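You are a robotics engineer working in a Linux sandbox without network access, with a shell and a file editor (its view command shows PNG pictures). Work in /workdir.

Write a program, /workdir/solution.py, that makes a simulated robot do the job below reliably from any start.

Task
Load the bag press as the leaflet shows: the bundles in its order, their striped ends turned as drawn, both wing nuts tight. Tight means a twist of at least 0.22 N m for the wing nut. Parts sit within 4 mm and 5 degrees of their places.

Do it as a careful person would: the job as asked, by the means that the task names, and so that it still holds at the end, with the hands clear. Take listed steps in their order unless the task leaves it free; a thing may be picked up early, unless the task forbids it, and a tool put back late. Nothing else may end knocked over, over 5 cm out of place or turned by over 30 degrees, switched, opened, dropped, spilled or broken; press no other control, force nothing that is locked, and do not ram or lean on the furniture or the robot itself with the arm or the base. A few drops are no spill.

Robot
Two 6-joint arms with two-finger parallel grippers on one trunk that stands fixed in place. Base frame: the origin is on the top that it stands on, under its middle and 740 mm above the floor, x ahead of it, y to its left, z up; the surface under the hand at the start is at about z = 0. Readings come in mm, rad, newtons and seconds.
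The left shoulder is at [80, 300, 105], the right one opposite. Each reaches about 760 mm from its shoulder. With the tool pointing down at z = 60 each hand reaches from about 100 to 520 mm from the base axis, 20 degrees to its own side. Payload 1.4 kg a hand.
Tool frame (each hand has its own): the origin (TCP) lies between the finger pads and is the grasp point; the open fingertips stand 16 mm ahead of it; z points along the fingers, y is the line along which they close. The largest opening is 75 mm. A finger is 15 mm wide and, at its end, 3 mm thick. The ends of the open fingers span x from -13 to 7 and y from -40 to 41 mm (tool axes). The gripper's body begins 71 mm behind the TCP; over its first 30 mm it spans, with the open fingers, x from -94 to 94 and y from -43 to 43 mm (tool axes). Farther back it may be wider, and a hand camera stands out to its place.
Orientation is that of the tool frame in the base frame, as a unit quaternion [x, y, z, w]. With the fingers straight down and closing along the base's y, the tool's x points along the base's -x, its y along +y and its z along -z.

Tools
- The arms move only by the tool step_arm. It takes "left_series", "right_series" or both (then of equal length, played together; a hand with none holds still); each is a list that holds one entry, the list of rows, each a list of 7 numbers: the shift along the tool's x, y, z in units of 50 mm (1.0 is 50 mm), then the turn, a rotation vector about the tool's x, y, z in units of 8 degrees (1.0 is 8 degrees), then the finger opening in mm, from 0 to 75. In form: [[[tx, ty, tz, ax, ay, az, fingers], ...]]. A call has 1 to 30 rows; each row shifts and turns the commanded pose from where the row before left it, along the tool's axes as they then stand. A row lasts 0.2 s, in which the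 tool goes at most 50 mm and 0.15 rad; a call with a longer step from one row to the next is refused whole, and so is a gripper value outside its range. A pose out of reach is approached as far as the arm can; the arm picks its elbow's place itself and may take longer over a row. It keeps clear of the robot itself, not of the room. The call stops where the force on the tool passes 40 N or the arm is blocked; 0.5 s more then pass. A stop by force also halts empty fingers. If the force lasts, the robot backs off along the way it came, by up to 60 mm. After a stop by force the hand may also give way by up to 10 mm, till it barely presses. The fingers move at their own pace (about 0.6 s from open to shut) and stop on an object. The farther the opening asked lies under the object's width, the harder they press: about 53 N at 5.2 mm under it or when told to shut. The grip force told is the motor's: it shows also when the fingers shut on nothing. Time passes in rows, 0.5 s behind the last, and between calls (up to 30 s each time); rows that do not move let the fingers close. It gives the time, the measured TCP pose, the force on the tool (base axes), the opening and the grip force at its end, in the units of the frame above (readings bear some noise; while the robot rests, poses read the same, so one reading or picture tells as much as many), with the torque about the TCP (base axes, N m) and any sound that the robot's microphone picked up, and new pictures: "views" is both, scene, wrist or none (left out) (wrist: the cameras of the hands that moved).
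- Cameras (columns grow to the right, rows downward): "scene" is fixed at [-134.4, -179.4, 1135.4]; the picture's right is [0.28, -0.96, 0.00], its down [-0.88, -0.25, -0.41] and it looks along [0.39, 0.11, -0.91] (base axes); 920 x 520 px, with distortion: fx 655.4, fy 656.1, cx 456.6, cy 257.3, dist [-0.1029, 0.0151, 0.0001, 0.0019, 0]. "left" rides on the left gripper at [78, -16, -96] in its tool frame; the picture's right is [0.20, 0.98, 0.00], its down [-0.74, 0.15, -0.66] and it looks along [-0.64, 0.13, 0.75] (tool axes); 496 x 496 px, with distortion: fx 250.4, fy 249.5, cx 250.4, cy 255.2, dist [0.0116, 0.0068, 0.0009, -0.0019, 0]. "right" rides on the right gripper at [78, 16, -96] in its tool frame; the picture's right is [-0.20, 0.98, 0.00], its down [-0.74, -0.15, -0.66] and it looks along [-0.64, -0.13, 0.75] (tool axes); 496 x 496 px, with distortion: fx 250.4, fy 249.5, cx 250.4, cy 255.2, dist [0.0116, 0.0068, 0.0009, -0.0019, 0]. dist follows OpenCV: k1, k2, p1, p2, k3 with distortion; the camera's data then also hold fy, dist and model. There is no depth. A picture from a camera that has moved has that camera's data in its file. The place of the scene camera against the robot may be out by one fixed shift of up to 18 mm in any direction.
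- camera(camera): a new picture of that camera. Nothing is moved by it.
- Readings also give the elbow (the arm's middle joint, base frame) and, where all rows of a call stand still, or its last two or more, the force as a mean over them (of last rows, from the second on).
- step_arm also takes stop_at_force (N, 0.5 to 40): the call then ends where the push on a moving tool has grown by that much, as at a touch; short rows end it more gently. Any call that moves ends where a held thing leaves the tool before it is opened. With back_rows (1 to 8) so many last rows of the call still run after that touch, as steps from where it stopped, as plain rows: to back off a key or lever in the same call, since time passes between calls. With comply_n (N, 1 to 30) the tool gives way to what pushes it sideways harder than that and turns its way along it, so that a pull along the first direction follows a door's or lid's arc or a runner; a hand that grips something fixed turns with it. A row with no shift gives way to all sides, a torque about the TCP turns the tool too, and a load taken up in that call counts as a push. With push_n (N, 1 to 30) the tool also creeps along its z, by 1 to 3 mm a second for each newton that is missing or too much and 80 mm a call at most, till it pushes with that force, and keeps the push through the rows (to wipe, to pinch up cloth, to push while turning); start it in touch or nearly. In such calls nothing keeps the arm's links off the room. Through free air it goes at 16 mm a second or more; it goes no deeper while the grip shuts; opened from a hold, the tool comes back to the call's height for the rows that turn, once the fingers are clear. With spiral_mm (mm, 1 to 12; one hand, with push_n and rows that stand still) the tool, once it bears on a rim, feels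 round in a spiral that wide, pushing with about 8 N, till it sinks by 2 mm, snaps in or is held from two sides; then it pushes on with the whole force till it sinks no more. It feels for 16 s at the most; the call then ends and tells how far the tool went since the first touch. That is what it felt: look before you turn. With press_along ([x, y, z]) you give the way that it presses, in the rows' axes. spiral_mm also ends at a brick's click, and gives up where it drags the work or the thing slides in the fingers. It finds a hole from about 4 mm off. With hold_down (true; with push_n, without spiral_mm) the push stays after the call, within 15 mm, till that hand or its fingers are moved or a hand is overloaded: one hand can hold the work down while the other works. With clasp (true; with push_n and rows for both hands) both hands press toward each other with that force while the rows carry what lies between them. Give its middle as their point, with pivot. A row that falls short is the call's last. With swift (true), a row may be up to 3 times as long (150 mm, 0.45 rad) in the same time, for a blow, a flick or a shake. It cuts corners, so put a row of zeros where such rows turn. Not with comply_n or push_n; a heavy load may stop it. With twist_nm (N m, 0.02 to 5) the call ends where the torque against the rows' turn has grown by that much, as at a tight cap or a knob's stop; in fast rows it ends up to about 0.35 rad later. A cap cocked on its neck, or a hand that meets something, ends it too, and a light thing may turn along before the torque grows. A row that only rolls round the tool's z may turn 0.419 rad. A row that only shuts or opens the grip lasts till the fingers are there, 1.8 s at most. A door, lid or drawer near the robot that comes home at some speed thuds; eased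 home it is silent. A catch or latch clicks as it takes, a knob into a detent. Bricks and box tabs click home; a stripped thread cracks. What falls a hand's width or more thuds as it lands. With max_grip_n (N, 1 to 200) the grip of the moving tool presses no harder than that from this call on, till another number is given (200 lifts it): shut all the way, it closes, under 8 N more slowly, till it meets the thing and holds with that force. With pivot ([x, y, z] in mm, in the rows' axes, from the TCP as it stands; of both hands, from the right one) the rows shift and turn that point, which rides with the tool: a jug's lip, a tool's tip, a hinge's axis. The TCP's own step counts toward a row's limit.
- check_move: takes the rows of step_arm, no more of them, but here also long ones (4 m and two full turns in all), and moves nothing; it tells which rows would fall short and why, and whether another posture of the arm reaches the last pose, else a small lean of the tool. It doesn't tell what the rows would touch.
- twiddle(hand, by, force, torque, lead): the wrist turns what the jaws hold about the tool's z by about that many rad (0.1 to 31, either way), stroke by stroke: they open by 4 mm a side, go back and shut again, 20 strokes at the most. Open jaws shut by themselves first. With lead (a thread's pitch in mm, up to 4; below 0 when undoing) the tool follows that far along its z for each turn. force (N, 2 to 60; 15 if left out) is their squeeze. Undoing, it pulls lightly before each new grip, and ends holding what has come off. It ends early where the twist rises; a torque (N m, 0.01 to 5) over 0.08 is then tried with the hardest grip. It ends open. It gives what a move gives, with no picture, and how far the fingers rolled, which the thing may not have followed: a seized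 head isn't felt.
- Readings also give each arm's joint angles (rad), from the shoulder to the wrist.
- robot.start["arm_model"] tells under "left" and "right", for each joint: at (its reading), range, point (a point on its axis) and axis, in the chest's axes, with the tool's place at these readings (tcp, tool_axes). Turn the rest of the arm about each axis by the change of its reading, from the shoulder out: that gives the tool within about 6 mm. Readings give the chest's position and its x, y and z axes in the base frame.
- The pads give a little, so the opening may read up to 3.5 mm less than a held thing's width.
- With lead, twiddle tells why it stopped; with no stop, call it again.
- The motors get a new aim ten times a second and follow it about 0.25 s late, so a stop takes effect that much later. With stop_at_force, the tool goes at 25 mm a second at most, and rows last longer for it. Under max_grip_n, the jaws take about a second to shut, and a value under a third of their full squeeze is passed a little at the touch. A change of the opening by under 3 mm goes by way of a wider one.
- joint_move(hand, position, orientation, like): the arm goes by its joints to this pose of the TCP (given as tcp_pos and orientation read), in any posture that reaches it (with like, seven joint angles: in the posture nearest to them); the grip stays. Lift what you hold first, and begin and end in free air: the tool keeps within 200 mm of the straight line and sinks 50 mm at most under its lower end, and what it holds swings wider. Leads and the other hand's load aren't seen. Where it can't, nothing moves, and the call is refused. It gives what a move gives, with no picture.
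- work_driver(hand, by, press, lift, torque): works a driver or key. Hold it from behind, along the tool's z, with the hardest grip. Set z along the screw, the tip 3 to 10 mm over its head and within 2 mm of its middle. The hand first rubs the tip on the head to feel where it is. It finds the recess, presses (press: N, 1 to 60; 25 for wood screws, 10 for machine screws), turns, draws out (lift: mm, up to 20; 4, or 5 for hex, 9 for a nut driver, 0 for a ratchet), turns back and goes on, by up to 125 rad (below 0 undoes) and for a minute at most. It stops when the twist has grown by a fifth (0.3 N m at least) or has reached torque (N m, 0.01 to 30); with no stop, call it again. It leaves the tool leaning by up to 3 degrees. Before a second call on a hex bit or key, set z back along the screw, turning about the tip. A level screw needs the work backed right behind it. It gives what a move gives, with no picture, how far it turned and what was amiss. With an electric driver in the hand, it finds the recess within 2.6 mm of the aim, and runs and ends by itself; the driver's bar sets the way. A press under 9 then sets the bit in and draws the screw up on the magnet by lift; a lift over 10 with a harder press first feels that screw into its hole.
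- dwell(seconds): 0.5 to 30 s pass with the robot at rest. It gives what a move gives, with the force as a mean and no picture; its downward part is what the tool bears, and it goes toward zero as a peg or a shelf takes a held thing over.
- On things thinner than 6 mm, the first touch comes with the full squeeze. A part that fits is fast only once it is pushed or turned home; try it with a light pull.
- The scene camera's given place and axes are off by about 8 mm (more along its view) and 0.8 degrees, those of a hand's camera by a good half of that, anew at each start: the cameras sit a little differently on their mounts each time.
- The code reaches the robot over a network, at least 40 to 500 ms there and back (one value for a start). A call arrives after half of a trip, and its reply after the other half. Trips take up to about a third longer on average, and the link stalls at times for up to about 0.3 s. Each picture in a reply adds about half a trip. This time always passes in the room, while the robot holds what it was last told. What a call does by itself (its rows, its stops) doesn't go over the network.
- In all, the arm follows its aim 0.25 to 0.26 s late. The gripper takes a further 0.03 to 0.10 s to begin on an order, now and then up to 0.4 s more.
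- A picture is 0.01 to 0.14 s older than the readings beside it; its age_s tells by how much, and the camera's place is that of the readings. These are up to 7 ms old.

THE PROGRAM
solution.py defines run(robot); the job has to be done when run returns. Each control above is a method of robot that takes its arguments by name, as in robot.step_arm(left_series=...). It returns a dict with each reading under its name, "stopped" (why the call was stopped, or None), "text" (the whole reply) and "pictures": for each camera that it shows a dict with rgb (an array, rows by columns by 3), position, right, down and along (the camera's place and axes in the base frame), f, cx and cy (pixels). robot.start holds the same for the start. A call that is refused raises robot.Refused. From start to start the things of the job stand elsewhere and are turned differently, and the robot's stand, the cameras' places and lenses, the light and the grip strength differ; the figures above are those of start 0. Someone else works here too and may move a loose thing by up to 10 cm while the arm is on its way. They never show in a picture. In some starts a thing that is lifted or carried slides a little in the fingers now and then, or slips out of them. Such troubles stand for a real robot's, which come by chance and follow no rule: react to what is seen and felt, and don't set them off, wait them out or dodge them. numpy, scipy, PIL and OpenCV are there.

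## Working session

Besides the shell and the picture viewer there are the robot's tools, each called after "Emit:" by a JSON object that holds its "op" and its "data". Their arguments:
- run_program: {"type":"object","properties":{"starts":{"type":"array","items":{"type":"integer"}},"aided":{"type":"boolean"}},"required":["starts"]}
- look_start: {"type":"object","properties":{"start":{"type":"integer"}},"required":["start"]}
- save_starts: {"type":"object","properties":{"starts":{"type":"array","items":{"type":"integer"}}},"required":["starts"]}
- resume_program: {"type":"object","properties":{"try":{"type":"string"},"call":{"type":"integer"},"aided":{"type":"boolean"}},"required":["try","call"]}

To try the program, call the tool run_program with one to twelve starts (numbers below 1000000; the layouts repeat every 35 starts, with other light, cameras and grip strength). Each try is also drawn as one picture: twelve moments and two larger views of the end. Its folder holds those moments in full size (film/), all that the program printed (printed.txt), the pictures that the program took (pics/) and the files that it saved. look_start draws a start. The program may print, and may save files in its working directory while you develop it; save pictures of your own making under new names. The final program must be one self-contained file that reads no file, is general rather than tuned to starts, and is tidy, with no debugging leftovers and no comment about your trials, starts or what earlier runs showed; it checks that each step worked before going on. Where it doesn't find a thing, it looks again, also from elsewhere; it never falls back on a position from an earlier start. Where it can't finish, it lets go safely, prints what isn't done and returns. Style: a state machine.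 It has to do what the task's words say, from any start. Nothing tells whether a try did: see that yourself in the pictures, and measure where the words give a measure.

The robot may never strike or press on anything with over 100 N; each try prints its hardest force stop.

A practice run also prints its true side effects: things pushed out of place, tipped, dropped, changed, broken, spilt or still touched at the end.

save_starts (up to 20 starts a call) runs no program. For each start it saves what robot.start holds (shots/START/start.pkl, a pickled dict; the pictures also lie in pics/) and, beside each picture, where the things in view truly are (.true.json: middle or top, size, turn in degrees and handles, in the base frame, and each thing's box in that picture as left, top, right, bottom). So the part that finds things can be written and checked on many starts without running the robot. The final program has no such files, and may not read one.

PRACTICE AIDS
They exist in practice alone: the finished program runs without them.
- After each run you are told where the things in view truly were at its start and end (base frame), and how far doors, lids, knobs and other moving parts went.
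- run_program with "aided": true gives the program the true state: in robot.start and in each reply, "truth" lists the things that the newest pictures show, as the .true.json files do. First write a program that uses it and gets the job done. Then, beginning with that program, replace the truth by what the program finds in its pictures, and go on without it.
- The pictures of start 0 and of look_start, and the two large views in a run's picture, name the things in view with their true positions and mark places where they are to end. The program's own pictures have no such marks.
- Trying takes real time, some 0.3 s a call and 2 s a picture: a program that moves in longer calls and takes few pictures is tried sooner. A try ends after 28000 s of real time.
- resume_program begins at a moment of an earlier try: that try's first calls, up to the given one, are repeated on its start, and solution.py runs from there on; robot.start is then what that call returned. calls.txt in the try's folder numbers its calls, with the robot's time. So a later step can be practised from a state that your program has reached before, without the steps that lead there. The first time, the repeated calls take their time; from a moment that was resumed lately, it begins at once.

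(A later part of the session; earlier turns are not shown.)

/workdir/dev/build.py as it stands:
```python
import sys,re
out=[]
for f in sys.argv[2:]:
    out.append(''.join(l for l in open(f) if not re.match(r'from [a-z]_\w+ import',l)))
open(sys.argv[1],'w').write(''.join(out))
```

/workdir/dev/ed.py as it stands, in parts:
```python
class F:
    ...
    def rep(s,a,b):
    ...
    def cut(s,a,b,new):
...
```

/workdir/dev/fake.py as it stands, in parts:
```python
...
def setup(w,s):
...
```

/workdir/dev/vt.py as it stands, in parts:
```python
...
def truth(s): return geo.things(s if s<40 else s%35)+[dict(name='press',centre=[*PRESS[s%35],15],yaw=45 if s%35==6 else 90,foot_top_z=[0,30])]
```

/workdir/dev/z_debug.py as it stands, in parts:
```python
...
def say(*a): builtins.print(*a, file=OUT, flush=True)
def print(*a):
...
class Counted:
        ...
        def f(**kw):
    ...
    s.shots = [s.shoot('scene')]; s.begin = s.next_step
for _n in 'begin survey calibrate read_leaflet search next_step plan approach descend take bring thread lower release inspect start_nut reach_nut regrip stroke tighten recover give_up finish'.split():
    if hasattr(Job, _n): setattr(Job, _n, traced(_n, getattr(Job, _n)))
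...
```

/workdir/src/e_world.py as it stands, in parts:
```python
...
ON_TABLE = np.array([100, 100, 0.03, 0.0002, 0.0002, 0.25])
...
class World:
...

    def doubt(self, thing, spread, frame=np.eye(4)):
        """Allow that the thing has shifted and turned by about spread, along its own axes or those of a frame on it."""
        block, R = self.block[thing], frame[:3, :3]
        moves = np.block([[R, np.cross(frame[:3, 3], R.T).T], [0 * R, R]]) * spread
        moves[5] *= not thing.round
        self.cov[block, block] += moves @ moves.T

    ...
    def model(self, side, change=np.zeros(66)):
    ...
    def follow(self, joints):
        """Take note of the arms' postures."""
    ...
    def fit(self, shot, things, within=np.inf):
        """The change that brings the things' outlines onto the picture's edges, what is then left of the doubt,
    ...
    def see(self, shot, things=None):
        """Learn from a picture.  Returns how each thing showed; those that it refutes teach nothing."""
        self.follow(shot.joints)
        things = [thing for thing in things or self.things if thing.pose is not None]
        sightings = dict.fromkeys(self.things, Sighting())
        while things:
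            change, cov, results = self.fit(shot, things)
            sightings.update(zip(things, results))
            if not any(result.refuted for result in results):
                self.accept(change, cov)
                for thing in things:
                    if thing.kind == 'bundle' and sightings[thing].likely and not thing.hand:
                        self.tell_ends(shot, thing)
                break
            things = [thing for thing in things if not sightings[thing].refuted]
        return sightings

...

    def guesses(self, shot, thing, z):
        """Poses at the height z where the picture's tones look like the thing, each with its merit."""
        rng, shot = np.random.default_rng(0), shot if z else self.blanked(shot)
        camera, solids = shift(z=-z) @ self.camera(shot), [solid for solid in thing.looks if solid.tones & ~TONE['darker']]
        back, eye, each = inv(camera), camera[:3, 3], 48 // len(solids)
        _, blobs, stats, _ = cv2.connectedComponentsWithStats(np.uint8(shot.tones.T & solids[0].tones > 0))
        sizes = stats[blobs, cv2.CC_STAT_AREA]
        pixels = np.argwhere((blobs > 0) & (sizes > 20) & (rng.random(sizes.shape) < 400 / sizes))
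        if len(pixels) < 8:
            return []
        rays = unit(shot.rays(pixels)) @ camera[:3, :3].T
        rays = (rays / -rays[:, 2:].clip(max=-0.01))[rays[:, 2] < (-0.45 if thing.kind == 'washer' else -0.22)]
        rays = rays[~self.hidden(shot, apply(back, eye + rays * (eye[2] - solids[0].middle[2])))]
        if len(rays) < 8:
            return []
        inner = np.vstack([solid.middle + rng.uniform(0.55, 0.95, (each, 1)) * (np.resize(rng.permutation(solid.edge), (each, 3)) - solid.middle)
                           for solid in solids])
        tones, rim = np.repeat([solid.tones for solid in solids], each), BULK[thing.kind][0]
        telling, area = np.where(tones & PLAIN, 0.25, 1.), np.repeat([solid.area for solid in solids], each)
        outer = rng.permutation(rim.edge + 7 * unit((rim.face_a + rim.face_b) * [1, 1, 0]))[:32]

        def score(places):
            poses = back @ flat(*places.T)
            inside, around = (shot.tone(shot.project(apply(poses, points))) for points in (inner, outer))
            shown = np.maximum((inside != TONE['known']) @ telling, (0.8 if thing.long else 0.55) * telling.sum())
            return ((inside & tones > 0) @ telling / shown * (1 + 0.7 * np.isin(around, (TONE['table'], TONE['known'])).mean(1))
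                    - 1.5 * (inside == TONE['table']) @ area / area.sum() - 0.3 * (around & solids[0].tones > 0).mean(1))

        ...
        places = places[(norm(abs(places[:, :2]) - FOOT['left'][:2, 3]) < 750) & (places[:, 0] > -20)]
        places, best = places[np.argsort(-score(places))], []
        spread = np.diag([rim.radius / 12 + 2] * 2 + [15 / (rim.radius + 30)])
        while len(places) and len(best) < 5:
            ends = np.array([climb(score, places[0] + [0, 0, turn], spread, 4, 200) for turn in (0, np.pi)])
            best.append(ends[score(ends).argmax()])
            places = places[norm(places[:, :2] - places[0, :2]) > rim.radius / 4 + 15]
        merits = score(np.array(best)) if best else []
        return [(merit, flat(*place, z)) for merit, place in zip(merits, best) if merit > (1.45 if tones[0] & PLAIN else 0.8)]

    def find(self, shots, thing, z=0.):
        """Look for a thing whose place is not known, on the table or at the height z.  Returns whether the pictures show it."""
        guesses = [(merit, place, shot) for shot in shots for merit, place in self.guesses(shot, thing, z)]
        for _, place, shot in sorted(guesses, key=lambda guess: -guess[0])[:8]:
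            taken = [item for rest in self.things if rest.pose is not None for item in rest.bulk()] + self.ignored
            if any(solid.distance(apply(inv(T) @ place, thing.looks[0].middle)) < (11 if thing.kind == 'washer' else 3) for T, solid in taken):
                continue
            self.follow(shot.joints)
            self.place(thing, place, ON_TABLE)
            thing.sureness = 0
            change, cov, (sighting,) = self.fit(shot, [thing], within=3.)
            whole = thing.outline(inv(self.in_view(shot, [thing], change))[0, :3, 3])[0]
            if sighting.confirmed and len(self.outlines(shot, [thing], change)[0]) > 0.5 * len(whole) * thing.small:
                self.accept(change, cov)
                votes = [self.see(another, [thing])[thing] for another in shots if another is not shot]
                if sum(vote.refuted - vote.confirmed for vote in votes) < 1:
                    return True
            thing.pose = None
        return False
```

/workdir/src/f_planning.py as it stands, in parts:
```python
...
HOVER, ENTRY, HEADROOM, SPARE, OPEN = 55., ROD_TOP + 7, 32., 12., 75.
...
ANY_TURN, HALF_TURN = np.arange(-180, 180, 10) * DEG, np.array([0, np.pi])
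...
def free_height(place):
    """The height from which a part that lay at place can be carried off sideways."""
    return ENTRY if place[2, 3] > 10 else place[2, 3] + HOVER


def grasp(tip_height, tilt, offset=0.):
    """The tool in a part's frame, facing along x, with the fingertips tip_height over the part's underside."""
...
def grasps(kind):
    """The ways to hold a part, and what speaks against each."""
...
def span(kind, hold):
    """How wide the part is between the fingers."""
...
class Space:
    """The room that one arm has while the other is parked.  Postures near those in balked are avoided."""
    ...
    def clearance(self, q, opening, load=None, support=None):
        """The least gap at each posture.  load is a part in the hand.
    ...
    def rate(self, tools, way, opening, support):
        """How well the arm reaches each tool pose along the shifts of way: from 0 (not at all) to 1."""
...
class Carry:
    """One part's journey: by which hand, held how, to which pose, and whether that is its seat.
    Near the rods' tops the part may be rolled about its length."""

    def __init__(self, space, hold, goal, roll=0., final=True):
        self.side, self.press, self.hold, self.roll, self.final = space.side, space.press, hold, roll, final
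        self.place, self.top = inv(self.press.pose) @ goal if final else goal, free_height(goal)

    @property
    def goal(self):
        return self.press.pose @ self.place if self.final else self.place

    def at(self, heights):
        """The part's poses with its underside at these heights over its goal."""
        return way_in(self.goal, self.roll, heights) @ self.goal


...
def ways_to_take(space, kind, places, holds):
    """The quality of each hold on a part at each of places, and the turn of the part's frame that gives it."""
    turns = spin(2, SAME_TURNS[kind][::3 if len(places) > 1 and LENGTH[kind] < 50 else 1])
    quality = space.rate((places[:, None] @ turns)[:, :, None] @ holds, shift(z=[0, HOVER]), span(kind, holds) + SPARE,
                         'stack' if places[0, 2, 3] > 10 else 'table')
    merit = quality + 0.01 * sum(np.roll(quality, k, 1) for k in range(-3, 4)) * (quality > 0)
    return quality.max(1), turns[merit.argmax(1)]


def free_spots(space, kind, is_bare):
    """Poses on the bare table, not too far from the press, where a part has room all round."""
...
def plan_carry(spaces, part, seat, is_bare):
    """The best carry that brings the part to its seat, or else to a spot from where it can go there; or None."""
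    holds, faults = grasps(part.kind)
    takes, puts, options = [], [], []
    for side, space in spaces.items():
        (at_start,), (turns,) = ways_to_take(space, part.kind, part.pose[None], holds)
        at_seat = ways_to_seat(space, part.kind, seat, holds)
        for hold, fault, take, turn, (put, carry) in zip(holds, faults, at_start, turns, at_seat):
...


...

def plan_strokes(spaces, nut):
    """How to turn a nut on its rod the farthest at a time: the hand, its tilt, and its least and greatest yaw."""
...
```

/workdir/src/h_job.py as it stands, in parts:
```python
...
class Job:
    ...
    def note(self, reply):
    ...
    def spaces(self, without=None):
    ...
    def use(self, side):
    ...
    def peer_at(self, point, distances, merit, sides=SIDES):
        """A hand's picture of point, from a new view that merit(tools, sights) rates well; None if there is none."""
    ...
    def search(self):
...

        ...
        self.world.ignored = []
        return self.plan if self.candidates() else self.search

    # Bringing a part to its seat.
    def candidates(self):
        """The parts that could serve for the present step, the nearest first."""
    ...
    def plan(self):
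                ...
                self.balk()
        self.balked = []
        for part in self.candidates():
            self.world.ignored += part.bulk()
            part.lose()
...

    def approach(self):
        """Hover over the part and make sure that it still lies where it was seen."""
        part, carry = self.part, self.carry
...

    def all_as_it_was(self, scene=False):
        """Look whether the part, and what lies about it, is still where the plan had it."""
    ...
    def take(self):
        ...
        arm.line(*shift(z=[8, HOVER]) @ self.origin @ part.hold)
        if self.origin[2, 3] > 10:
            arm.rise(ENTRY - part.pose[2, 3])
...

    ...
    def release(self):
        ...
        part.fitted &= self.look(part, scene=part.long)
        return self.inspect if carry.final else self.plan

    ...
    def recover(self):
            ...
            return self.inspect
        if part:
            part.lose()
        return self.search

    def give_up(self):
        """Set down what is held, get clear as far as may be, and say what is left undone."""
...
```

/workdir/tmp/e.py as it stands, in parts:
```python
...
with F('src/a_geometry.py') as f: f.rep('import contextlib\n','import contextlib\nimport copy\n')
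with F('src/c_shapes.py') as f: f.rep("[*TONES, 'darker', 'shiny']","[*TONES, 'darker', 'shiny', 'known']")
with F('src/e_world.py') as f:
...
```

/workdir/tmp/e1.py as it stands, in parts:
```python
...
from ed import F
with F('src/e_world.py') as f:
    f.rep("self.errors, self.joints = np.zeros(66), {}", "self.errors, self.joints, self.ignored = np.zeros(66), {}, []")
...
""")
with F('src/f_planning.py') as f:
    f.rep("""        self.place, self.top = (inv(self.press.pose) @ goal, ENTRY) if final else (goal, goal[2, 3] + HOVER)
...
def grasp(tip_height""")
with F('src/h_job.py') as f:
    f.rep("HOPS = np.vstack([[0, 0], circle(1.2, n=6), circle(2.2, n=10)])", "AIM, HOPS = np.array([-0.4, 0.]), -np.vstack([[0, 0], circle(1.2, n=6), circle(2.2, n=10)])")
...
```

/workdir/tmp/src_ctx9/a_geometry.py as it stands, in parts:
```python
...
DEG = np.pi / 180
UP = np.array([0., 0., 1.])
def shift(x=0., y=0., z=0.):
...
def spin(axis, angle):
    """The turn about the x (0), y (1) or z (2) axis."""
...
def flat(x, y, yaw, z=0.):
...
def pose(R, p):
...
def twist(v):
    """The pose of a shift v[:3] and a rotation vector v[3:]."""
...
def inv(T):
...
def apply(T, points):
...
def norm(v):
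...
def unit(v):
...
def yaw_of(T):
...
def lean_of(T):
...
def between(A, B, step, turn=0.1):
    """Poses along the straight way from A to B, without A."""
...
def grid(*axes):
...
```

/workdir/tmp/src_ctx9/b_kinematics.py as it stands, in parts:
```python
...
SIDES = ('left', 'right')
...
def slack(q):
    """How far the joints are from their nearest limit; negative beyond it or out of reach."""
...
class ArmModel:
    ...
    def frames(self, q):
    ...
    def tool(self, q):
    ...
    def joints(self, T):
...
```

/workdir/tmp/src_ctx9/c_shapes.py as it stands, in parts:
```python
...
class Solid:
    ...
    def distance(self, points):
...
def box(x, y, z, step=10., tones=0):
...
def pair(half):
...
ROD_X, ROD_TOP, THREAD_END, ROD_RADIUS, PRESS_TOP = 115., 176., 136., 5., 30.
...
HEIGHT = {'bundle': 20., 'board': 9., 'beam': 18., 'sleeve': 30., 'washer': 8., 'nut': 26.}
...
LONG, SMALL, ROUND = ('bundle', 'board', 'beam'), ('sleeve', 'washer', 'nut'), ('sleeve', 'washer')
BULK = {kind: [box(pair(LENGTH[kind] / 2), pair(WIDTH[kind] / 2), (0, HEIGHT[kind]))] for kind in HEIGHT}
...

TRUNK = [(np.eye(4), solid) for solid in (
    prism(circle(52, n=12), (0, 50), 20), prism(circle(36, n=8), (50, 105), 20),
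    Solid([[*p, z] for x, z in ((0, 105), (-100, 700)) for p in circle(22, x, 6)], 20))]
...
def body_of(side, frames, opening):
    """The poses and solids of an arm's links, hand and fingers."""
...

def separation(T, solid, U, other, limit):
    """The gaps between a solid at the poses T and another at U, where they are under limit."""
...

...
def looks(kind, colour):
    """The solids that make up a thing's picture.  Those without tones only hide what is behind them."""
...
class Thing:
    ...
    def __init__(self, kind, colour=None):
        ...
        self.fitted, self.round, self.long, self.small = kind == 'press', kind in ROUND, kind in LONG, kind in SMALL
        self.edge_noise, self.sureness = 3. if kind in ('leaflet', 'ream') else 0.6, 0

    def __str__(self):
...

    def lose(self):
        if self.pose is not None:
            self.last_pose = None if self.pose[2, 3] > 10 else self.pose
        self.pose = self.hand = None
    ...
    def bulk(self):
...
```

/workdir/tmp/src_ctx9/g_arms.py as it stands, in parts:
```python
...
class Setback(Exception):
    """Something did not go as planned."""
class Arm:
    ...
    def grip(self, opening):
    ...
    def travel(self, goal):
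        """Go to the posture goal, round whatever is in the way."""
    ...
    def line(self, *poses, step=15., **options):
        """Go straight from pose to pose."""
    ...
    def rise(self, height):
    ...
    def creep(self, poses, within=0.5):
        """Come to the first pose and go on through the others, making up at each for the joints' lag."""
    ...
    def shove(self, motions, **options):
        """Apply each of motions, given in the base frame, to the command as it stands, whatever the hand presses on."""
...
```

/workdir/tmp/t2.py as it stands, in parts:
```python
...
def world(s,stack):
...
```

```bash
cd /workdir && python - <<'E'
import sys; sys.path.insert(0,'dev')
from vt import *
for t in truth(4): print(t['name'],t['centre'],t['yaw'])
im=cv2.imread('shots/4/pics/000_scene.png'); 
cv2.imwrite('tmp/a.png',cv2.resize(im,None,fx=1.5,fy=1.5,interpolation=cv2.INTER_CUBIC))
E
grep -n "PRINT" runs/034_start4/out.txt | head; ls runs/034_start4 | grep -v '^[vw][0-9]' | head -30
```

```text
orange bundle [311.0, 312.0, 10.0] 8.0
press board [31.0, -172.0, 5.0] 176.0
purple bundle [237.0, 213.0, 10.0] -2.0
press board [380.0, -318.0, 5.0] 7.0
pink bundle [215.0, 474.0, 10.0] -109.0
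top beam [266.0, -496.0, 9.0] -43.0
spacer sleeve [115.0, 67.0, 15.0] -55.0
spacer sleeve [358.0, 96.0, 15.0] 83.0
thick washer [29.0, 178.0, 4.0] -42.0
thick washer [358.0, 13.0, 4.0] 175.0
wing nut [51.0, 79.0, 13.0] -106.0
wing nut [346.0, -52.0, 13.0] -66.0
blotting paper ream [550.0, 440.0, 15.0] -88.0
leaflet [501.0, -46.0, 133.0] -90.0
press [230, 0, 15] 90
54:PRINT The leaflet shows: orange striped to the right, purple striped to the left, pink striped to the right
125:PRINT Setback in take: stopped in row 5 (right hand): the held thing left the tool; the commanded pose is now the measured one
154:PRINT Setback in bring: there is no free way
594:PRINT Setback in thread: a pose is out of reach
654:PRINT Setback in plan: no hand can fetch the washer
662:PRINT Setback in plan: no hand can fetch the washer
668:PRINT Setback in plan: no hand can fetch the washer
674:PRINT Setback in plan: no hand can fetch the washer
680:PRINT Setback in plan: no hand can fetch the washer
686:PRINT Setback in plan: no hand can fetch the washer
calls.txt
film
film.png
out.txt
pics
printed.txt
s0049.pkl
s0089.pkl
s0153.pkl
s0220.pkl
s0262.pkl
s0330.pkl
s0371.pkl
s0409.pkl
s0446.pkl
s0507.pkl
solution.py
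```

View /workdir/tmp/a.png

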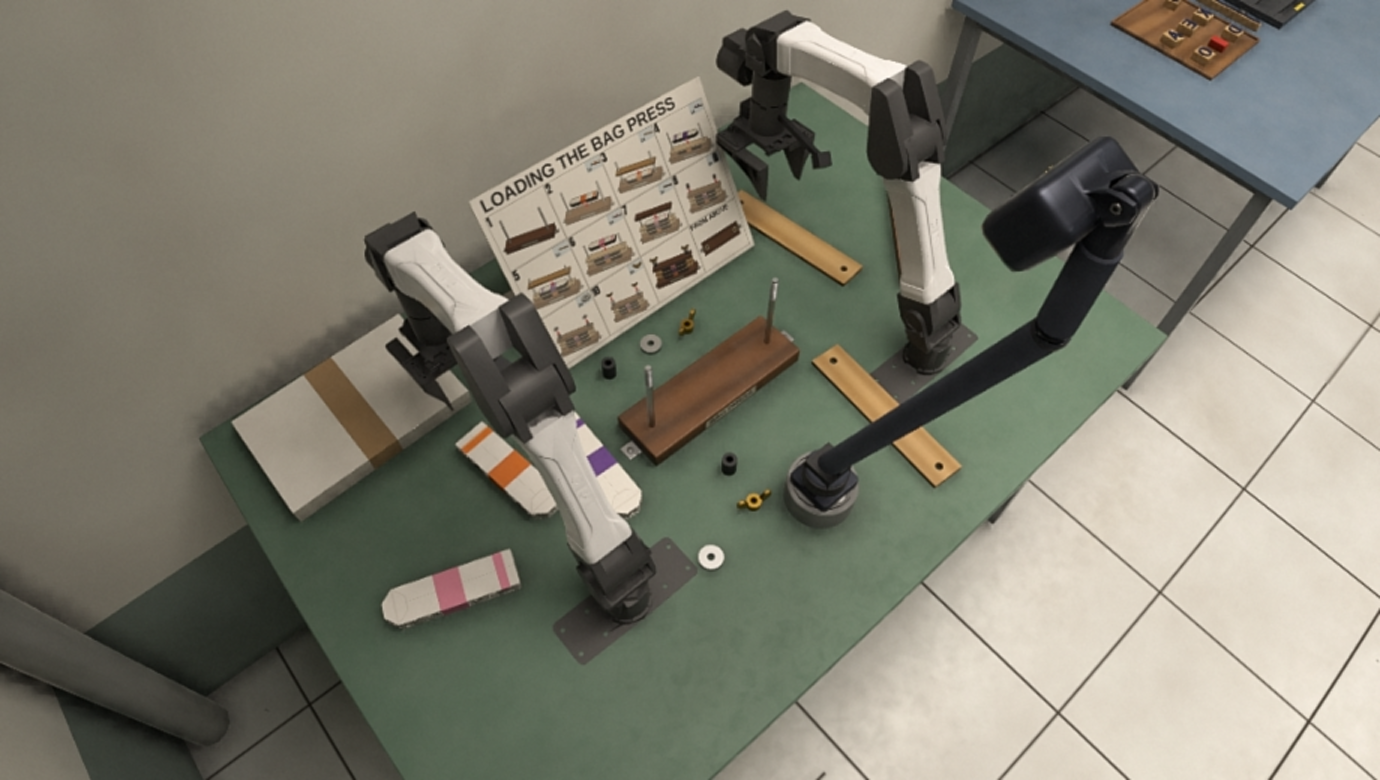

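```bash
cd /workdir && grep -h "CHECK" runs/03[89]*/out.txt | head -8; grep -rl "check_move" dev/*.py | head; grep -h "fall short" -r runs/*/printed.txt runs/*/out.txt | cut -c1-260 | awk 'NR%7==1' | head -12; cat > dev/x16.py <<'E'
from vt import *
import c_shapes,f_planning
from h_job import *
from fake import setup
w=World(); setup(w,4)
for t in w.parts:
    if t.kind in LONG+('sleeve',): t.pose=None
part=min((t for t in w.parts if t.kind=='washer'),key=lambda t:t.pose[0,3])
for k in (3,5): TRUNK[k]=(TRUNK[k][0],box(pair(40),pair(100),(-10,4),10))
for side in SIDES:
    sp=Space(w,side,part)
    G=grid(np.arange(-180,180,5)*DEG,np.arange(-40,60,4)*DEG,(-6,-3,0,3,6),np.array([-10,0,10])*DEG)
    tools=part.pose@spin(2,G[:,0])@grasp(1.8,G[:,1],G[:,2])@spin(0,G[:,3])
    q=sp.model.joints(tools); ok=slack(q)>0.03; G,q=G[ok],q[ok]
    c=sp.clearance(q,42.,support='table')
    # plate distance without the excuse
    fr=sp.model.frames(q); body=body_of(side,fr,42.)
    d=np.min([separation(T,s,TRUNK[3][0],TRUNK[3][1],40) for T,s in body[3:]],0)
    m=np.minimum(c+12,d)
    for k in np.argsort(-m)[:10]: print(side,G[k]/[DEG,DEG,1,DEG],round(c[k],1),round(d[k],1),q[k],round(slack(q[k]),2))
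E
OMP_NUM_THREADS=1 python dev/x16.py
```

```text
   CHECK right hand would fall short: row 4 (row 4: the arm would meet the robot's body; short by 3.0 mm and 0.0 rad; no clear posture reaches the last pose from here; it does with the tool turned by [-0.105, 
dev/ex1.py
dev/fake.py
dev/x8.py
dev/x9.py
dev/z_debug.py
{'stopped': None, 'text': "left hand would fall short: row 7, 8 (row 7: the arm would meet the robot's body; short by 8.0 mm and 0.0 rad; no clear posture reaches the last pose from here; it does with the tool turned by [-0.192, -0.035, -0.175] rad about the b
left [-40.   4.   6. -10.] 4.1 16.8 [-1.89 -0.3   2.51  0.95 -0.19 -0.47] 0.54
left [-40.   8.   6. -10.] 3.6 16.8 [-1.92 -0.38  2.55  0.93 -0.22 -0.5 ] 0.5
left [-35.   0.   6.   0.] 3.5 14.1 [-1.68 -0.31  2.52  0.93 -0.   -0.34] 0.54
left [-35. -16.   6.  10.] 2.7 14.0 [-1.48 -0.01  2.38  1.03  0.21 -0.13] 0.51
left [-35.   4.   6.   0.] 2.6 13.8 [-1.71 -0.39  2.56  0.91 -0.02 -0.37] 0.5
left [-40.   4.   3. -10.] 4.1 13.8 [-1.9  -0.31  2.52  0.95 -0.19 -0.47] 0.53
left [-40.   8.   3. -10.] 3.5 13.8 [-1.93 -0.39  2.56  0.93 -0.22 -0.51] 0.5
left [-40.  16.   3. -10.] 2.6 13.6 [-2.02 -0.54  2.63  0.91 -0.3  -0.6 ] 0.43
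left [-40.  16.   6. -10.] 1.6 15.3 [-2.01 -0.52  2.62  0.9  -0.3  -0.58] 0.43
left [-40.  12.   3. -10.] 1.5 13.8 [-1.97 -0.46  2.59  0.92 -0.26 -0.55] 0.46
right [145.  32.  -6.   0.] 1.1 12.9 [ 1.61  0.49  1.7   0.41 -0.1  -0.16] 0.97
right [145.  52.  -6. -10.] 2.8 12.8 [ 1.51  0.36  2.09 -0.16 -0.4  -0.19] 0.96
right [140.  32.  -6. -10.] 4.1 12.5 [ 1.56  0.51  1.67  0.43 -0.25 -0.14] 1.02
right [145.  48.  -6. -10.] 4.0 12.4 [ 1.51  0.38  2.01 -0.03 -0.38 -0.2 ] 1.04
right [145.  44.  -6. -10.] 4.1 12.0 [ 1.52  0.4   1.93  0.1  -0.36 -0.21] 1.06
right [160.  52.  -6.  10.] 1.2 11.9 [ 1.57  0.33  2.15 -0.24 -0.21 -0.3 ] 0.9
right [155.  52.  -6.   0.] 3.1 11.8 [ 1.53  0.35  2.1  -0.17 -0.35 -0.28] 0.95
right [145.  40.  -6. -10.] 3.5 11.8 [ 1.53  0.44  1.84  0.23 -0.34 -0.22] 1.05
right [155.  48.  -6.   0.] 9.1 11.6 [ 1.54  0.36  2.03 -0.04 -0.32 -0.3 ] 1.03
right [145.  36.  -6. -10.] 3.7 11.6 [ 1.54  0.48  1.74  0.35 -0.32 -0.22] 1.04
```

```bash
cd /workdir && cat > tmp/e2.py <<'E'
import sys; sys.path.insert(0,'dev')
from ed import F
with F('src/c_shapes.py') as f:
    f.rep("""
TRUNK = [(np.eye(4), solid)""", """
ON_ITS_SIDE = {'sleeve': [shift(-15, 0, 11) @ spin(1, 90 * DEG)],
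               'nut': [shift(-14, 0, z) @ spin(1, lean * DEG) @ spin(2, turn * DEG)
                       for z, lean, turn in ((10.5, 90, 75), (10.5, 90, 90), (10.5, 90, 105), (16.6, 125.5, 90))]}

TRUNK = [(np.eye(4), solid)""")
    f.rep("""def separation(""", """def on_stack(place):
    return place[2, 3] > PRESS_TOP - 5


def separation(""")
    f.rep("""        self.edge_noise, self.sureness = 3. if kind in ('leaflet', 'ream') else 0.6, 0
""", """        self.edge_noise, self.sureness, self.fallen = 3. if kind in ('leaflet', 'ream') else 0.6, 0, False
""")
    f.rep("None if self.pose[2, 3] > 10 else self.pose", "None if on_stack(self.pose) else self.pose")
    f.rep("""    def lose(self):""", """    @property
    def lies(self):
        \"\"\"The ways in which it may rest on the table: upright, or after a fall also on its side.\"\"\"
        return [np.eye(4)] + ON_ITS_SIDE.get(self.kind, []) * self.fallen

    def lose(self):""")
with F('src/e_world.py') as f:
    f.rep("""    def doubt(self, thing, spread, frame=np.eye(4)):
        \"\"\"Allow that the thing has shifted and turned by about spread, along its own axes or those of a frame on it.\"\"\"
""", """    def doubt(self, thing, spread, frame=None):
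        \"\"\"Allow that the thing has shifted and turned by about spread, along level axes or those of a frame on it.\"\"\"
        if frame is None:
            frame = pose(thing.pose[:3, :3].T, 0) @ spin(2, yaw_of(thing.pose))
""")
    f.rep("""    def guesses(self, shot, thing, z):
        \"\"\"Poses at the height z where the picture's tones look like the thing, each with its merit.\"\"\"""",
          """    def guesses(self, shot, thing, z, lie):
        \"\"\"Poses at the height z where the picture's tones look like the thing, resting as in lie, each with its merit.\"\"\"""")
    f.rep("rays * (eye[2] - solids[0].middle[2])", "rays * (eye[2] - apply(lie, solids[0].middle)[2])")
    f.rep("""        tones, rim = np.repeat([solid.tones for solid in solids], each), BULK[thing.kind][0]
""", """        inner, tones, rim = apply(lie, inner), np.repeat([solid.tones for solid in solids], each), BULK[thing.kind][0]
""")
    f.rep("rng.permutation(rim.edge + 7 * unit((rim.face_a + rim.face_b) * [1, 1, 0]))[:32]",
          "rng.permutation(apply(lie, rim.edge) + 7 * unit((rim.face_a + rim.face_b) @ lie[:3, :3].T * [1, 1, 0]))[:32]")
    f.rep("(merit, flat(*place, z)) for", "(merit, flat(*place, z) @ lie) for")
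    f.cut("    def find(self, shots, thing, z=0.):", "            self.follow(shot.joints)\n            self.place(thing, place, ON_TABLE)", """    def likeness(self, shots, thing, place, shot):
        \"\"\"How well all the pictures show the thing about at the place where one of them has it.\"\"\"
        self.place(thing, place, ON_TABLE)
        change = self.fit(shot, [thing], within=3.)[0]
        self.place(thing, place @ twist(change[self.block[thing]]), ON_TABLE.clip(max=[1] * 3 + [0.05] * 3))
        sightings = [self.fit(each, [thing], within=3.)[2][0] for each in shots]
        thing.pose = None
        return sum(sighting.found - sighting.bare for sighting in sightings)

    def find(self, shots, thing, z=0.):
        \"\"\"Look for a thing whose place is not known, on the table or at the height z.  Returns whether the pictures show it.\"\"\"
        taken = [item for rest in self.things if rest.pose is not None for item in rest.bulk()] + self.ignored
        room, guesses = 11 if thing.kind == 'washer' else 3, []
        for lie in thing.lies:
            guesses += sorted([(merit, place, shot) for shot in shots for merit, place in self.guesses(shot, thing, z, lie)
                               if all(solid.distance(apply(inv(T) @ place, thing.looks[0].middle)) > room for T, solid in taken)],
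                              key=lambda guess: -guess[0])[:8]
        if len(thing.lies) > 1:
            guesses.sort(key=lambda guess: -self.likeness(shots, thing, *guess[1:]))
        for _, place, shot in guesses:
""")
with F('src/f_planning.py') as f:
    f.rep("ENTRY if place[2, 3] > 10 else", "ENTRY if on_stack(place) else")
    f.rep("'stack' if places[0, 2, 3] > 10 else", "'stack' if on_stack(places[0]) else")
    f.rep("""    holds, faults = grasps(part.kind)
    takes, puts""", """    if lean_of(part.pose) > 45 * DEG:
        return plan_righting(spaces, part, is_bare)
    holds, faults = grasps(part.kind)
    takes, puts""")
    f.rep("""def plan_strokes(""", """def plan_righting(spaces, part, is_bare):
    \"\"\"The carry that sets a part, now on its side, down as nearly upright as a hand can tilt it; or None.\"\"\"
    under = flat(*apply(part.pose, [0, 0, 16])[:2], np.arctan2(part.pose[1, 2], part.pose[0, 2]))
    turn, tilt = grid(HALF_TURN, np.arange(-28, 56, 4) * DEG).T
    holds = inv(part.pose) @ under @ spin(2, turn) @ grasp(2.5, tilt)
    spots = free_spots(spaces['left'], 'nut', is_bare)
    spots = (spots[np.argsort(norm(spots[:, :3, 3] - under[:3, 3]))[:900:5], None] @ spin(2, HALF_TURN)).reshape(-1, 4, 4)
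    way, opening, options = shift(z=[0, HOVER]), span(part.kind, holds[0]) + SPARE, []
    for (side, space), lean in itertools.product(spaces.items(), np.array([10, 20, 30, 45, 60]) * DEG):
        take = space.rate(part.pose @ holds, way, opening, 'table')
        leaning = spin(1, lean - lean_of(part.pose)) @ inv(under) @ part.pose
        goals = spots @ shift(z=-apply(leaning, part.looks[0].corners)[:, 2].min()) @ leaning
        quality = np.minimum(take[take > 0], space.rate(goals[:, None] @ holds[take > 0], way, opening, 'table'))
        if quality.any():
            spot, hold = np.unravel_index(quality.argmax(), quality.shape)
            options.append((0.5 * quality.max() - lean ** 2, Carry(space, holds[take > 0][hold], goals[spot], final=False)))
    return max(options, key=lambda option: option[0])[1] if options else None


def plan_drag(spaces, part, is_bare):
    \"\"\"How shut fingertips on its rim can draw a washer to a free spot: the hand, its pose on the washer and the shift; or None.\"\"\"
    start, best = part.pose[:3, 3], (0,)
    yaw, tilt = grid(ANY_TURN, np.arange(-20, 48, 4) * DEG).T
    for way in sorted(free_spots(spaces['left'], part.kind, is_bare)[:, :3, 3] - start, key=norm)[:6]:
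        tools = shift(*start + 8 * unit(way)) @ spin(2, yaw) @ grasp(HEIGHT[part.kind], tilt)
        for side, space in spaces.items():
            quality = space.rate(tools, shift(*np.array([HOVER * UP, 0 * way, way / 2, way]).T), 0, 'table')
            if quality.max() > best[0]:
                best = quality.max(), side, inv(part.pose) @ tools[quality.argmax()], way
    return best[1:] or None


def plan_strokes(""")
with F('src/h_job.py') as f:
    f.rep("""        return self.plan if self.candidates() else self.search
""", """        return self.examine if self.candidates() else self.search

    def examine(self):
        \"\"\"See from several sides how a part lies that may have fallen over.\"\"\"
        for part in (part for part in self.candidates() if len(part.lies) > 1):
            point, self.viewed = apply(part.pose, [0, 0, 15]), []
            shots = [self.peer_at(point, (170, 210, 250), lambda tools, sights: -600 * abs(sights[:, 2] + 0.75)) for _ in range(3)]
            part.lose()
            part.fallen = not self.world.find([shot for shot in shots if shot], part) or lean_of(part.pose) > 45 * DEG
            self.note(self.reply)
        return self.plan
""")
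    f.cut("""        self.balked = []
        for part in self.candidates():
            self.world.ignored""", """
    def approach(self):""", """        self.balked, self.part = [], self.candidates()[0]
        return self.drag

    def drag(self):
        \"\"\"No grip reaches the part, so the next search passes over its place.  A washer is drawn from there into the open.\"\"\"
        part = self.part
        self.world.ignored += part.bulk()
        drag = plan_drag(self.spaces(part), part, self.is_bare) if part.kind == 'washer' else None
        if drag is None:
            raise Setback(f'no hand can fetch the {part}')
        side, touch, way = drag
        self.use(side)
        arm = self.arm
        arm.travel(arm.model.joints(shift(z=HOVER) @ part.pose @ touch))
        if self.all_as_it_was():
            arm.grip(1)
            arm.line(shift(z=12) @ part.pose @ touch)
            arm.creep(shift(z=[10, 5, 1]) @ part.pose @ touch, within=1.2)
            arm.shove(shift(*np.linspace(0 * way, way, 12).T) @ shift(z=-3))
            arm.rise(HOVER)
            self.last_seen = part.pose[:3, 3] + way
            part.lose()
        return self.search
""")
    f.rep("if self.origin[2, 3] > 10:", "if on_stack(self.origin):")
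    f.rep("return self.inspect if carry.final else self.plan", "return self.inspect if carry.final else self.examine")
    f.rep("""        if part:
            part.lose()
        return self.search
""", """        if part:
            part.lose()
            part.fallen = True
        return self.search
""")
with F('dev/z_debug.py') as f:
    f.rep("'begin survey calibrate read_leaflet search next_step plan approach", "'begin survey calibrate read_leaflet search examine drag next_step plan approach")
with F('dev/fake.py') as f:
    f.rep("'begin survey calibrate read_leaflet search next_step plan approach", "'begin survey calibrate read_leaflet search examine drag next_step plan approach")
E
python tmp/e2.py && sed -n '/def likeness/,$p' src/e_world.py | tail -22; cat dev/ed.py; grep -n "NEXT_STEP" runs/034_start4/out.txt | cut -c1-80; cat > dev/x17.py <<'E'
from vt import *
from h_job import *
from fake import setup
bare=lambda p:(p[...,0]>60)&(p[...,0]<640)&(abs(p[...,1])<620)
w=World(); setup(w,4)
for t in w.parts:
    if t.kind in LONG+('sleeve',): t.pose=None
part=min((t for t in w.parts if t.kind=='washer'),key=lambda t:t.pose[0,3])
t0=time.time(); d=plan_drag({s:Space(w,s,part) for s in SIDES},part,bare); print(d[0],(part.pose@d[1])[:3],d[2],time.time()-t0)
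rng=np.random.default_rng(1)
for k in range(16):
    w=World(); setup(w,k+8)
    for t in w.parts:
        if t.kind in LONG: t.pose=None
    kind=('sleeve','nut')[k%2]; part=next(t for t in w.parts if t.kind==kind); lie=ON_ITS_SIDE[kind][k//2%len(ON_ITS_SIDE[kind])]
    part.pose=flat(*part.pose[:2,3],rng.uniform(-3,3))@lie
    t0=time.time(); c=plan_righting({s:Space(w,s,part) for s in SIDES},part,bare)
    print(k,kind,part.pose[:3,3],round(lean_of(part.pose)/DEG), c and (c.side,c.goal[:3,3],round(lean_of(c.goal)/DEG),round(180-lean_of(part.pose@c.hold)/DEG),round(180-lean_of(c.goal@c.hold)/DEG)),round(time.time()-t0,1))
E
OMP_NUM_THREADS=1 python dev/x17.py
```

```text
        room, guesses = 11 if thing.kind == 'washer' else 3, []
        for lie in thing.lies:
            guesses += sorted([(merit, place, shot) for shot in shots for merit, place in self.guesses(shot, thing, z, lie)
                               if all(solid.distance(apply(inv(T) @ place, thing.looks[0].middle)) > room for T, solid in taken)],
                              key=lambda guess: -guess[0])[:8]
        if len(thing.lies) > 1:
            guesses.sort(key=lambda guess: -self.likeness(shots, thing, *guess[1:]))
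        for _, place, shot in guesses:
            self.follow(shot.joints)
            self.place(thing, place, ON_TABLE)
            thing.sureness = 0
            change, cov, (sighting,) = self.fit(shot, [thing], within=3.)
            whole = thing.outline(inv(self.in_view(shot, [thing], change))[0, :3, 3])[0]
            if sighting.confirmed and len(self.outlines(shot, [thing], change)[0]) > 0.5 * len(whole) * thing.small:
                self.accept(change, cov)
                votes = [self.see(another, [thing])[thing] for another in shots if another is not shot]
                if sum(vote.refuted - vote.confirmed for vote in votes) < 1:
                    return True
            thing.pose = None
        return False


class F:
    def __init__(s,p): s.p='/workdir/'+p; s.s=open(s.p).read()
    def rep(s,a,b):
        assert s.s.count(a)==1,(s.s.count(a),a); s.s=s.s.replace(a,b); return s
    def cut(s,a,b,new):
        assert s.s.count(a)==1,(s.s.count(a),a); i=s.s.index(a); j=s.s.index(b,i+1) if b else len(s.s); s.s=s.s[:i]+new+s.s[j:]; return s
    def __enter__(s): return s
    def __exit__(s,e,*a):
        if e is None: open(s.p,'w').write(s.s)
55:NEXT_STEP 50 t 124.7 cpu 9 
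105:NEXT_STEP 90 t 186.9 cpu 14 orange bundle [220.2   2.8  29.7] rel [-0.3 -0.1
187:NEXT_STEP 155 t 304.4 cpu 25 board [218.9   2.1  50. ] rel [ 0.4 -1.1 49.9 -
275:NEXT_STEP 221 t 405.0 cpu 32 purple bundle [219.9   0.8  58.8] rel [  1.7  -
328:NEXT_STEP 264 t 467.2 cpu 37 board [219.5   2.9  79. ] rel [-0.4 -0.3 79.  -
416:NEXT_STEP 331 t 568.7 cpu 45 pink bundle [220.5   2.2  87.8] rel [ 0.4  0.7 
469:NEXT_STEP 373 t 625.4 cpu 50 beam [220.    3.4 107.9] rel [ -0.8   0.3 107.9
517:NEXT_STEP 410 t 682.2 cpu 53 sleeve [218.5 117.8 126. ] rel [-115.3    0.1  
565:NEXT_STEP 447 t 738.0 cpu 55 sleeve [ 221.  -113.1  126. ] rel [115.5  -0.1 
652:NEXT_STEP 508 t 826.4 cpu 60 washer [218.7 117.1 156.2] rel [-114.6    0.3  
left [[ -0.34   0.94  -0.02  35.59]
 [  0.94   0.34   0.07 170.85]
 [  0.07   0.    -1.    24.38]] [ 81. -73.   0.] 0.5899574756622314
0 sleeve [435.04 338.94  11.  ] 90 ('left', array([450.45, 366.53,   7.78]), 45, 0, 45) 0.6
1 nut [514.67 117.05  10.5 ] 90 ('left', array([483.25, 130.14,   3.59]), 20, 40, 30) 1.0
2 sleeve [464.02 132.67  11.  ] 90 ('left', array([422.25,  85.57,   3.76]), 20, 24, 46) 3.7
3 nut [467.61 156.91  10.5 ] 90 ('left', array([491.68, 193.82,   9.09]), 60, 4, 26) 0.3
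4 sleeve [213.59 -43.44  11.  ] 90 ('right', array([201.57, -58.73,   5.5 ]), 30, 32, 28) 2.0
5 nut [ 402.46 -121.78   10.5 ] 90 None 0.1
6 sleeve [211.78  -1.84  11.  ] 90 ('left', array([199.19,  35.  ,   3.76]), 20, 44, 26) 2.1
7 nut [178.03  56.26  16.6 ] 126 ('right', array([ 195.71, -188.18,    9.09]), 60, 36, 29) 1.0
8 sleeve [510.66 120.6   11.  ] 90 ('left', array([485.32, 191.76,   9.53]), 60, 20, 50) 0.3
9 nut [403.35 263.23  10.5 ] 90 ('left', array([382.33, 231.72,   3.59]), 20, 40, 30) 1.1
10 sleeve [ 215.25 -226.98   11.  ] 90 ('left', array([194.86, -64.59,   3.76]), 20, 40, 30) 1.9
11 nut [376.37 104.82  10.5 ] 90 ('left', array([392.97, 156.83,   5.25]), 30, 8, 52) 0.7
12 sleeve [416.17  31.79  11.  ] 90 ('right', array([ 422.25, -120.57,    3.76]), 20, 36, 34) 0.6
13 nut [94.23 56.18 10.5 ] 90 ('left', array([217.66, 260.11,   3.59]), 20, 36, 34) 0.7
14 sleeve [505.3  119.87  11.  ] 90 ('left', array([441.81, 181.62,   9.53]), 60, 16, 46) 0.3
15 nut [497.54 432.86  16.6 ] 126 None 0.1
```

```bash
cd /workdir && cat > tmp/e3.py <<'E'
import sys; sys.path.insert(0,'dev')
from ed import F
with F('src/f_planning.py') as f:
    f.cut("def plan_righting(", "def plan_drag(", '''def plan_righting(spaces, part, is_bare):
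    """The carry that sets a part, now on its side, down as nearly upright as a hand can tilt it; or None.
    Its goal is a spot where that hand can tilt far both ways, should the part fall back."""
    under = flat(*apply(part.pose, [0, 0, 16])[:2], np.arctan2(part.pose[1, 2], part.pose[0, 2]))
    turn, tilt = grid(HALF_TURN, np.arange(-28, 56, 4) * DEG).T
    holds = inv(part.pose) @ under @ spin(2, turn) @ grasp(2.5, tilt)
    spots, options = np.concatenate(free_spots(spaces['left'], 'nut', is_bare)[:, None] @ spin(2, HALF_TURN)), []
    way, opening = shift(z=[0, HOVER]), span(part.kind, holds[0]) + SPARE
    for space in spaces.values():
        take = space.rate(part.pose @ holds, way, opening, 'table')
        handy = space.rate(spots[:, None] @ grasp(2.5, np.array([-24, 44]) * DEG), way, opening, 'table').min(1)
        handy = spots[np.argsort(norm(spots[:, :3, 3] - under[:3, 3]) - 2000 * handy)[:10]]
        for lean, turn in grid(np.array([10, 20, 30, 45, 60, 90]) * DEG, HALF_TURN):
            leaning = spin(2, turn) @ spin(1, lean - lean_of(part.pose)) @ inv(under) @ part.pose
            goals = handy @ shift(z=-min(apply(leaning, solid.corners)[:, 2].min() for solid in part.looks)) @ leaning
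            quality = np.minimum(take, space.rate(goals[:, None] @ holds, way, opening, 'table'))
            if quality.any():
                spot, hold = np.unravel_index(quality.argmax(), quality.shape)
                options.append((0.5 * quality.max() - lean ** 2, Carry(space, holds[hold], goals[spot], final=False)))
    return max(options, key=lambda option: option[0])[1] if options else None


''')
E
python tmp/e3.py; OMP_NUM_THREADS=1 python dev/x17.py | tail -16;  grep -n "NEXT_STEP" runs/038_start3/out.txt | cut -c1-80; ls runs/038_start3/s*.pkl
```

```text
0 sleeve [435.04 338.94  11.  ] 90 ('left', array([428.32, 366.2 ,   7.78]), 45, 0, 45) 1.0
1 nut [514.67 117.05  10.5 ] 90 ('left', array([427.66, 225.11,   3.59]), 20, 40, 30) 0.9
2 sleeve [464.02 132.67  11.  ] 90 ('left', array([387.25, 264.43,   3.76]), 20, 24, 46) 1.2
3 nut [467.61 156.91  10.5 ] 90 ('left', array([428.32, 366.18,   9.09]), 60, 4, 26) 1.0
4 sleeve [213.59 -43.44  11.  ] 90 ('right', array([ 271.57, -233.73,    5.5 ]), 30, 32, 28) 1.2
5 nut [ 402.46 -121.78   10.5 ] 90 None 1.0
6 sleeve [211.78  -1.84  11.  ] 90 ('left', array([217.75, 155.57,   3.76]), 20, 40, 30) 1.1
7 nut [178.03  56.26  16.6 ] 126 ('right', array([ 190.25, -157.76,    9.09]), 60, 36, 29) 0.9
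8 sleeve [510.66 120.6   11.  ] 90 ('left', array([421.64, 260.94,   9.53]), 60, 20, 50) 1.0
9 nut [403.35 263.23  10.5 ] 90 ('left', array([387.34, 264.89,   3.59]), 20, 40, 30) 1.0
10 sleeve [ 215.25 -226.98   11.  ] 90 ('left', array([200.14, -40.41,   3.76]), 20, 48, 22) 1.1
11 nut [376.37 104.82  10.5 ] 90 ('left', array([427.97, 191.83,   5.25]), 30, 8, 52) 1.0
12 sleeve [416.17  31.79  11.  ] 90 ('right', array([ 272.89, -129.84,    3.76]), 20, 36, 34) 1.1
13 nut [94.23 56.18 10.5 ] 90 ('left', array([242.33, 328.28,   3.59]), 20, 36, 34) 1.0
14 sleeve [505.3  119.87  11.  ] 90 ('left', array([421.64, 299.06,   9.53]), 60, 16, 46) 1.0
15 nut [497.54 432.86  16.6 ] 126 ('left', array([365.12, 507.47,  10.5 ]), 90, 12, 48) 0.7
57:NEXT_STEP 56 t 135.5 cpu 13 
102:NEXT_STEP 92 t 180.9 cpu 19 orange bundle [327.1  45.6  29.8] rel [ 0.5 -0. 
222:NEXT_STEP 200 t 298.4 cpu 31 board [327.4  47.2  50.1] rel [  -1.1    0.4   
267:NEXT_STEP 236 t 349.8 cpu 34 purple bundle [327.   45.4  59. ] rel [   0.7  
342:NEXT_STEP 302 t 425.9 cpu 41 board [326.3  45.2  78.9] rel [ 1.1 -0.6 78.8 -
426:NEXT_STEP 370 t 514.7 cpu 48 pink bundle [326.1  46.3  87.9] rel [-0.3 -0.8 
521:NEXT_STEP 455 t 609.5 cpu 58 beam [325.7  47.  107.9] rel [ -1.1  -1.1 107.9
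606:NEXT_STEP 523 t 696.7 cpu 64 sleeve [328.2 161.2 126. ] rel [-115.2   -0.2  
658:NEXT_STEP 565 t 743.1 cpu 67 sleeve [324.9 -69.1 126. ] rel [115.1  -0.3 125
716:NEXT_STEP 613 t 794.6 cpu 69 washer [328.3 161.7 156.2] rel [-115.6   -0.   
787:NEXT_STEP 674 t 866.3 cpu 72 washer [324.8 -68.4 156.1] rel [114.5  -0.4 156
854:NEXT_STEP 725 t 932.0 cpu 76 nut [328.2 161.  171.5] rel [-114.8   -0.1  171
902:NEXT_STEP 764 t 985.2 cpu 79 nut [325.1 -69.1 172.1] rel [115.5  -0.1 172.1 
1072:NEXT_STEP 885 t 1244.0 cpu 82 nut [325.1 -68.2 163.6] rel [114.9  -0.5 163.
1244:NEXT_STEP 1008 t 1506.5 cpu 86 nut [328.3 161.7 164. ] rel [-115.1   -0.4  
1262:NEXT_STEP 1021 t 1529.5 cpu 86 nut [325.6 -68.3 163.5] rel [114.9  -0.2 163
runs/038_start3/s0055.pkl
runs/038_start3/s0091.pkl
runs/038_start3/s0198.pkl
runs/038_start3/s0235.pkl
runs/038_start3/s0300.pkl
runs/038_start3/s0369.pkl
runs/038_start3/s0453.pkl
runs/038_start3/s0522.pkl
runs/038_start3/s0564.pkl
runs/038_start3/s0612.pkl
runs/038_start3/s0673.pkl
runs/038_start3/s0724.pkl
runs/038_start3/s0763.pkl
runs/038_start3/s0885.pkl
runs/038_start3/s1008.pkl
runs/038_start3/s1021.pkl
```

```bash
cd /workdir && cat > dev/stop_nut.py <<'E'
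def _stop(s): return None
_stop.__name__ = 'reach_nut'; Job.reach_nut = _stop
E
cat > dev/stop_one.py <<'E'
_ns = Job.next_step; NS = [0]
def _one(s):
    NS[0] += 1
    return _ns(s) if NS[0] < 2 else None
_one.__name__ = 'next_step'; Job.next_step = _one
E
cat > dev/inject.py <<'E'
_bring = Job.bring; DROPPED = set(); DROP_KINDS = ('sleeve', 'nut')
def _b(s):
    p, a = s.part, s.arm
    if p.kind in DROP_KINDS and p not in DROPPED and s.carry.final:
        DROPPED.add(p)
        tilt = np.pi - lean_of(a.tool)
        for ang in (60, 50, 40, -50, -40, 30):
            T = a.tool @ spin(1, ang * DEG); q = a.model.joints(between(a.tool, T, 15))
            if slack(q).min() > 0.05 and Space(s.world, a.side).clearance(q, 60., support='table').min() > 8: a.line(T); break
        say('INJECT', ang, a.tool[:3, 3]); a.grip(70); a.grip(0); raise Setback('injected')
    return _bring(s)
_b.__name__ = 'bring'; Job.bring = _b
E
bash dev/mk.sh resume runs/034_start4/s0507.pkl dev/stop_one.py
```

```text
2086 solution.py
```

Emit:
{"op": "resume_program", "data": {"try": "034_start4", "call": 507, "aided": true}}

```text
start 4: the program ran to its end; ended at 912 s after 56 calls; force stops 0; side effects: none; picture: runs/040_start4/film.png
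truly, at the start (base frame, mm): orange bundle middle [311.0, 312.0, 10.0], turned 8.0 degrees; press board middle [31.0, -172.0, 5.0], turned 176.0 degrees; purple bundle middle [237.0, 213.0, 10.0], turned -2.0 degrees; press board middle [380.0, -318.0, 5.0], turned 7.0 degrees; pink bundle middle [215.0, 474.0, 10.0], turned -109.0 degrees; top beam middle [266.0, -496.0, 9.0], turned -43.0 degrees; spacer sleeve middle [115.0, 67.0, 15.0], turned -55.0 degrees; spacer sleeve middle [358.0, 96.0, 15.0], turned 83.0 degrees; thick washer middle [29.0, 178.0, 4.0], turned -42.0 degrees; thick washer middle [358.0, 13.0, 4.0], turned 175.0 degrees; wing nut middle [51.0, 79.0, 13.0], turned -106.0 degrees; wing nut middle [346.0, -52.0, 13.0], turned -66.0 degrees; blotting paper ream middle [550.0, 440.0, 15.0], turned -88.0 degrees; leaflet middle [501.0, -46.0, 133.0], turned -90.0 degrees
truly, at the end (base frame, mm): orange bundle middle [230.0, 1.0, 40.0], turned -89.0 degrees; press board middle [229.0, 0.0, 54.0], turned 90.0 degrees; purple bundle middle [230.0, -1.0, 69.0], turned 90.0 degrees; press board middle [230.0, 0.0, 83.0], turned 90.0 degrees; pink bundle middle [231.0, 0.0, 98.0], turned -90.0 degrees; top beam middle [230.0, 1.0, 117.0], turned 90.0 degrees; spacer sleeve middle [230.0, -116.0, 141.0], turned 60.0 degrees; thick washer middle [230.0, -115.0, 160.0], turned -47.0 degrees; wing nut middle [51.0, 79.0, 13.0], turned -106.0 degrees; wing nut middle [346.0, -52.0, 13.0], turned -66.0 degrees; leaflet middle [501.0, -46.0, 133.0], turned -90.0 degrees
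Setback in lower: stopped in row 1 (left hand): the held thing left the tool; the commanded pose is now the measured one
t 911.6 cpu 8
```

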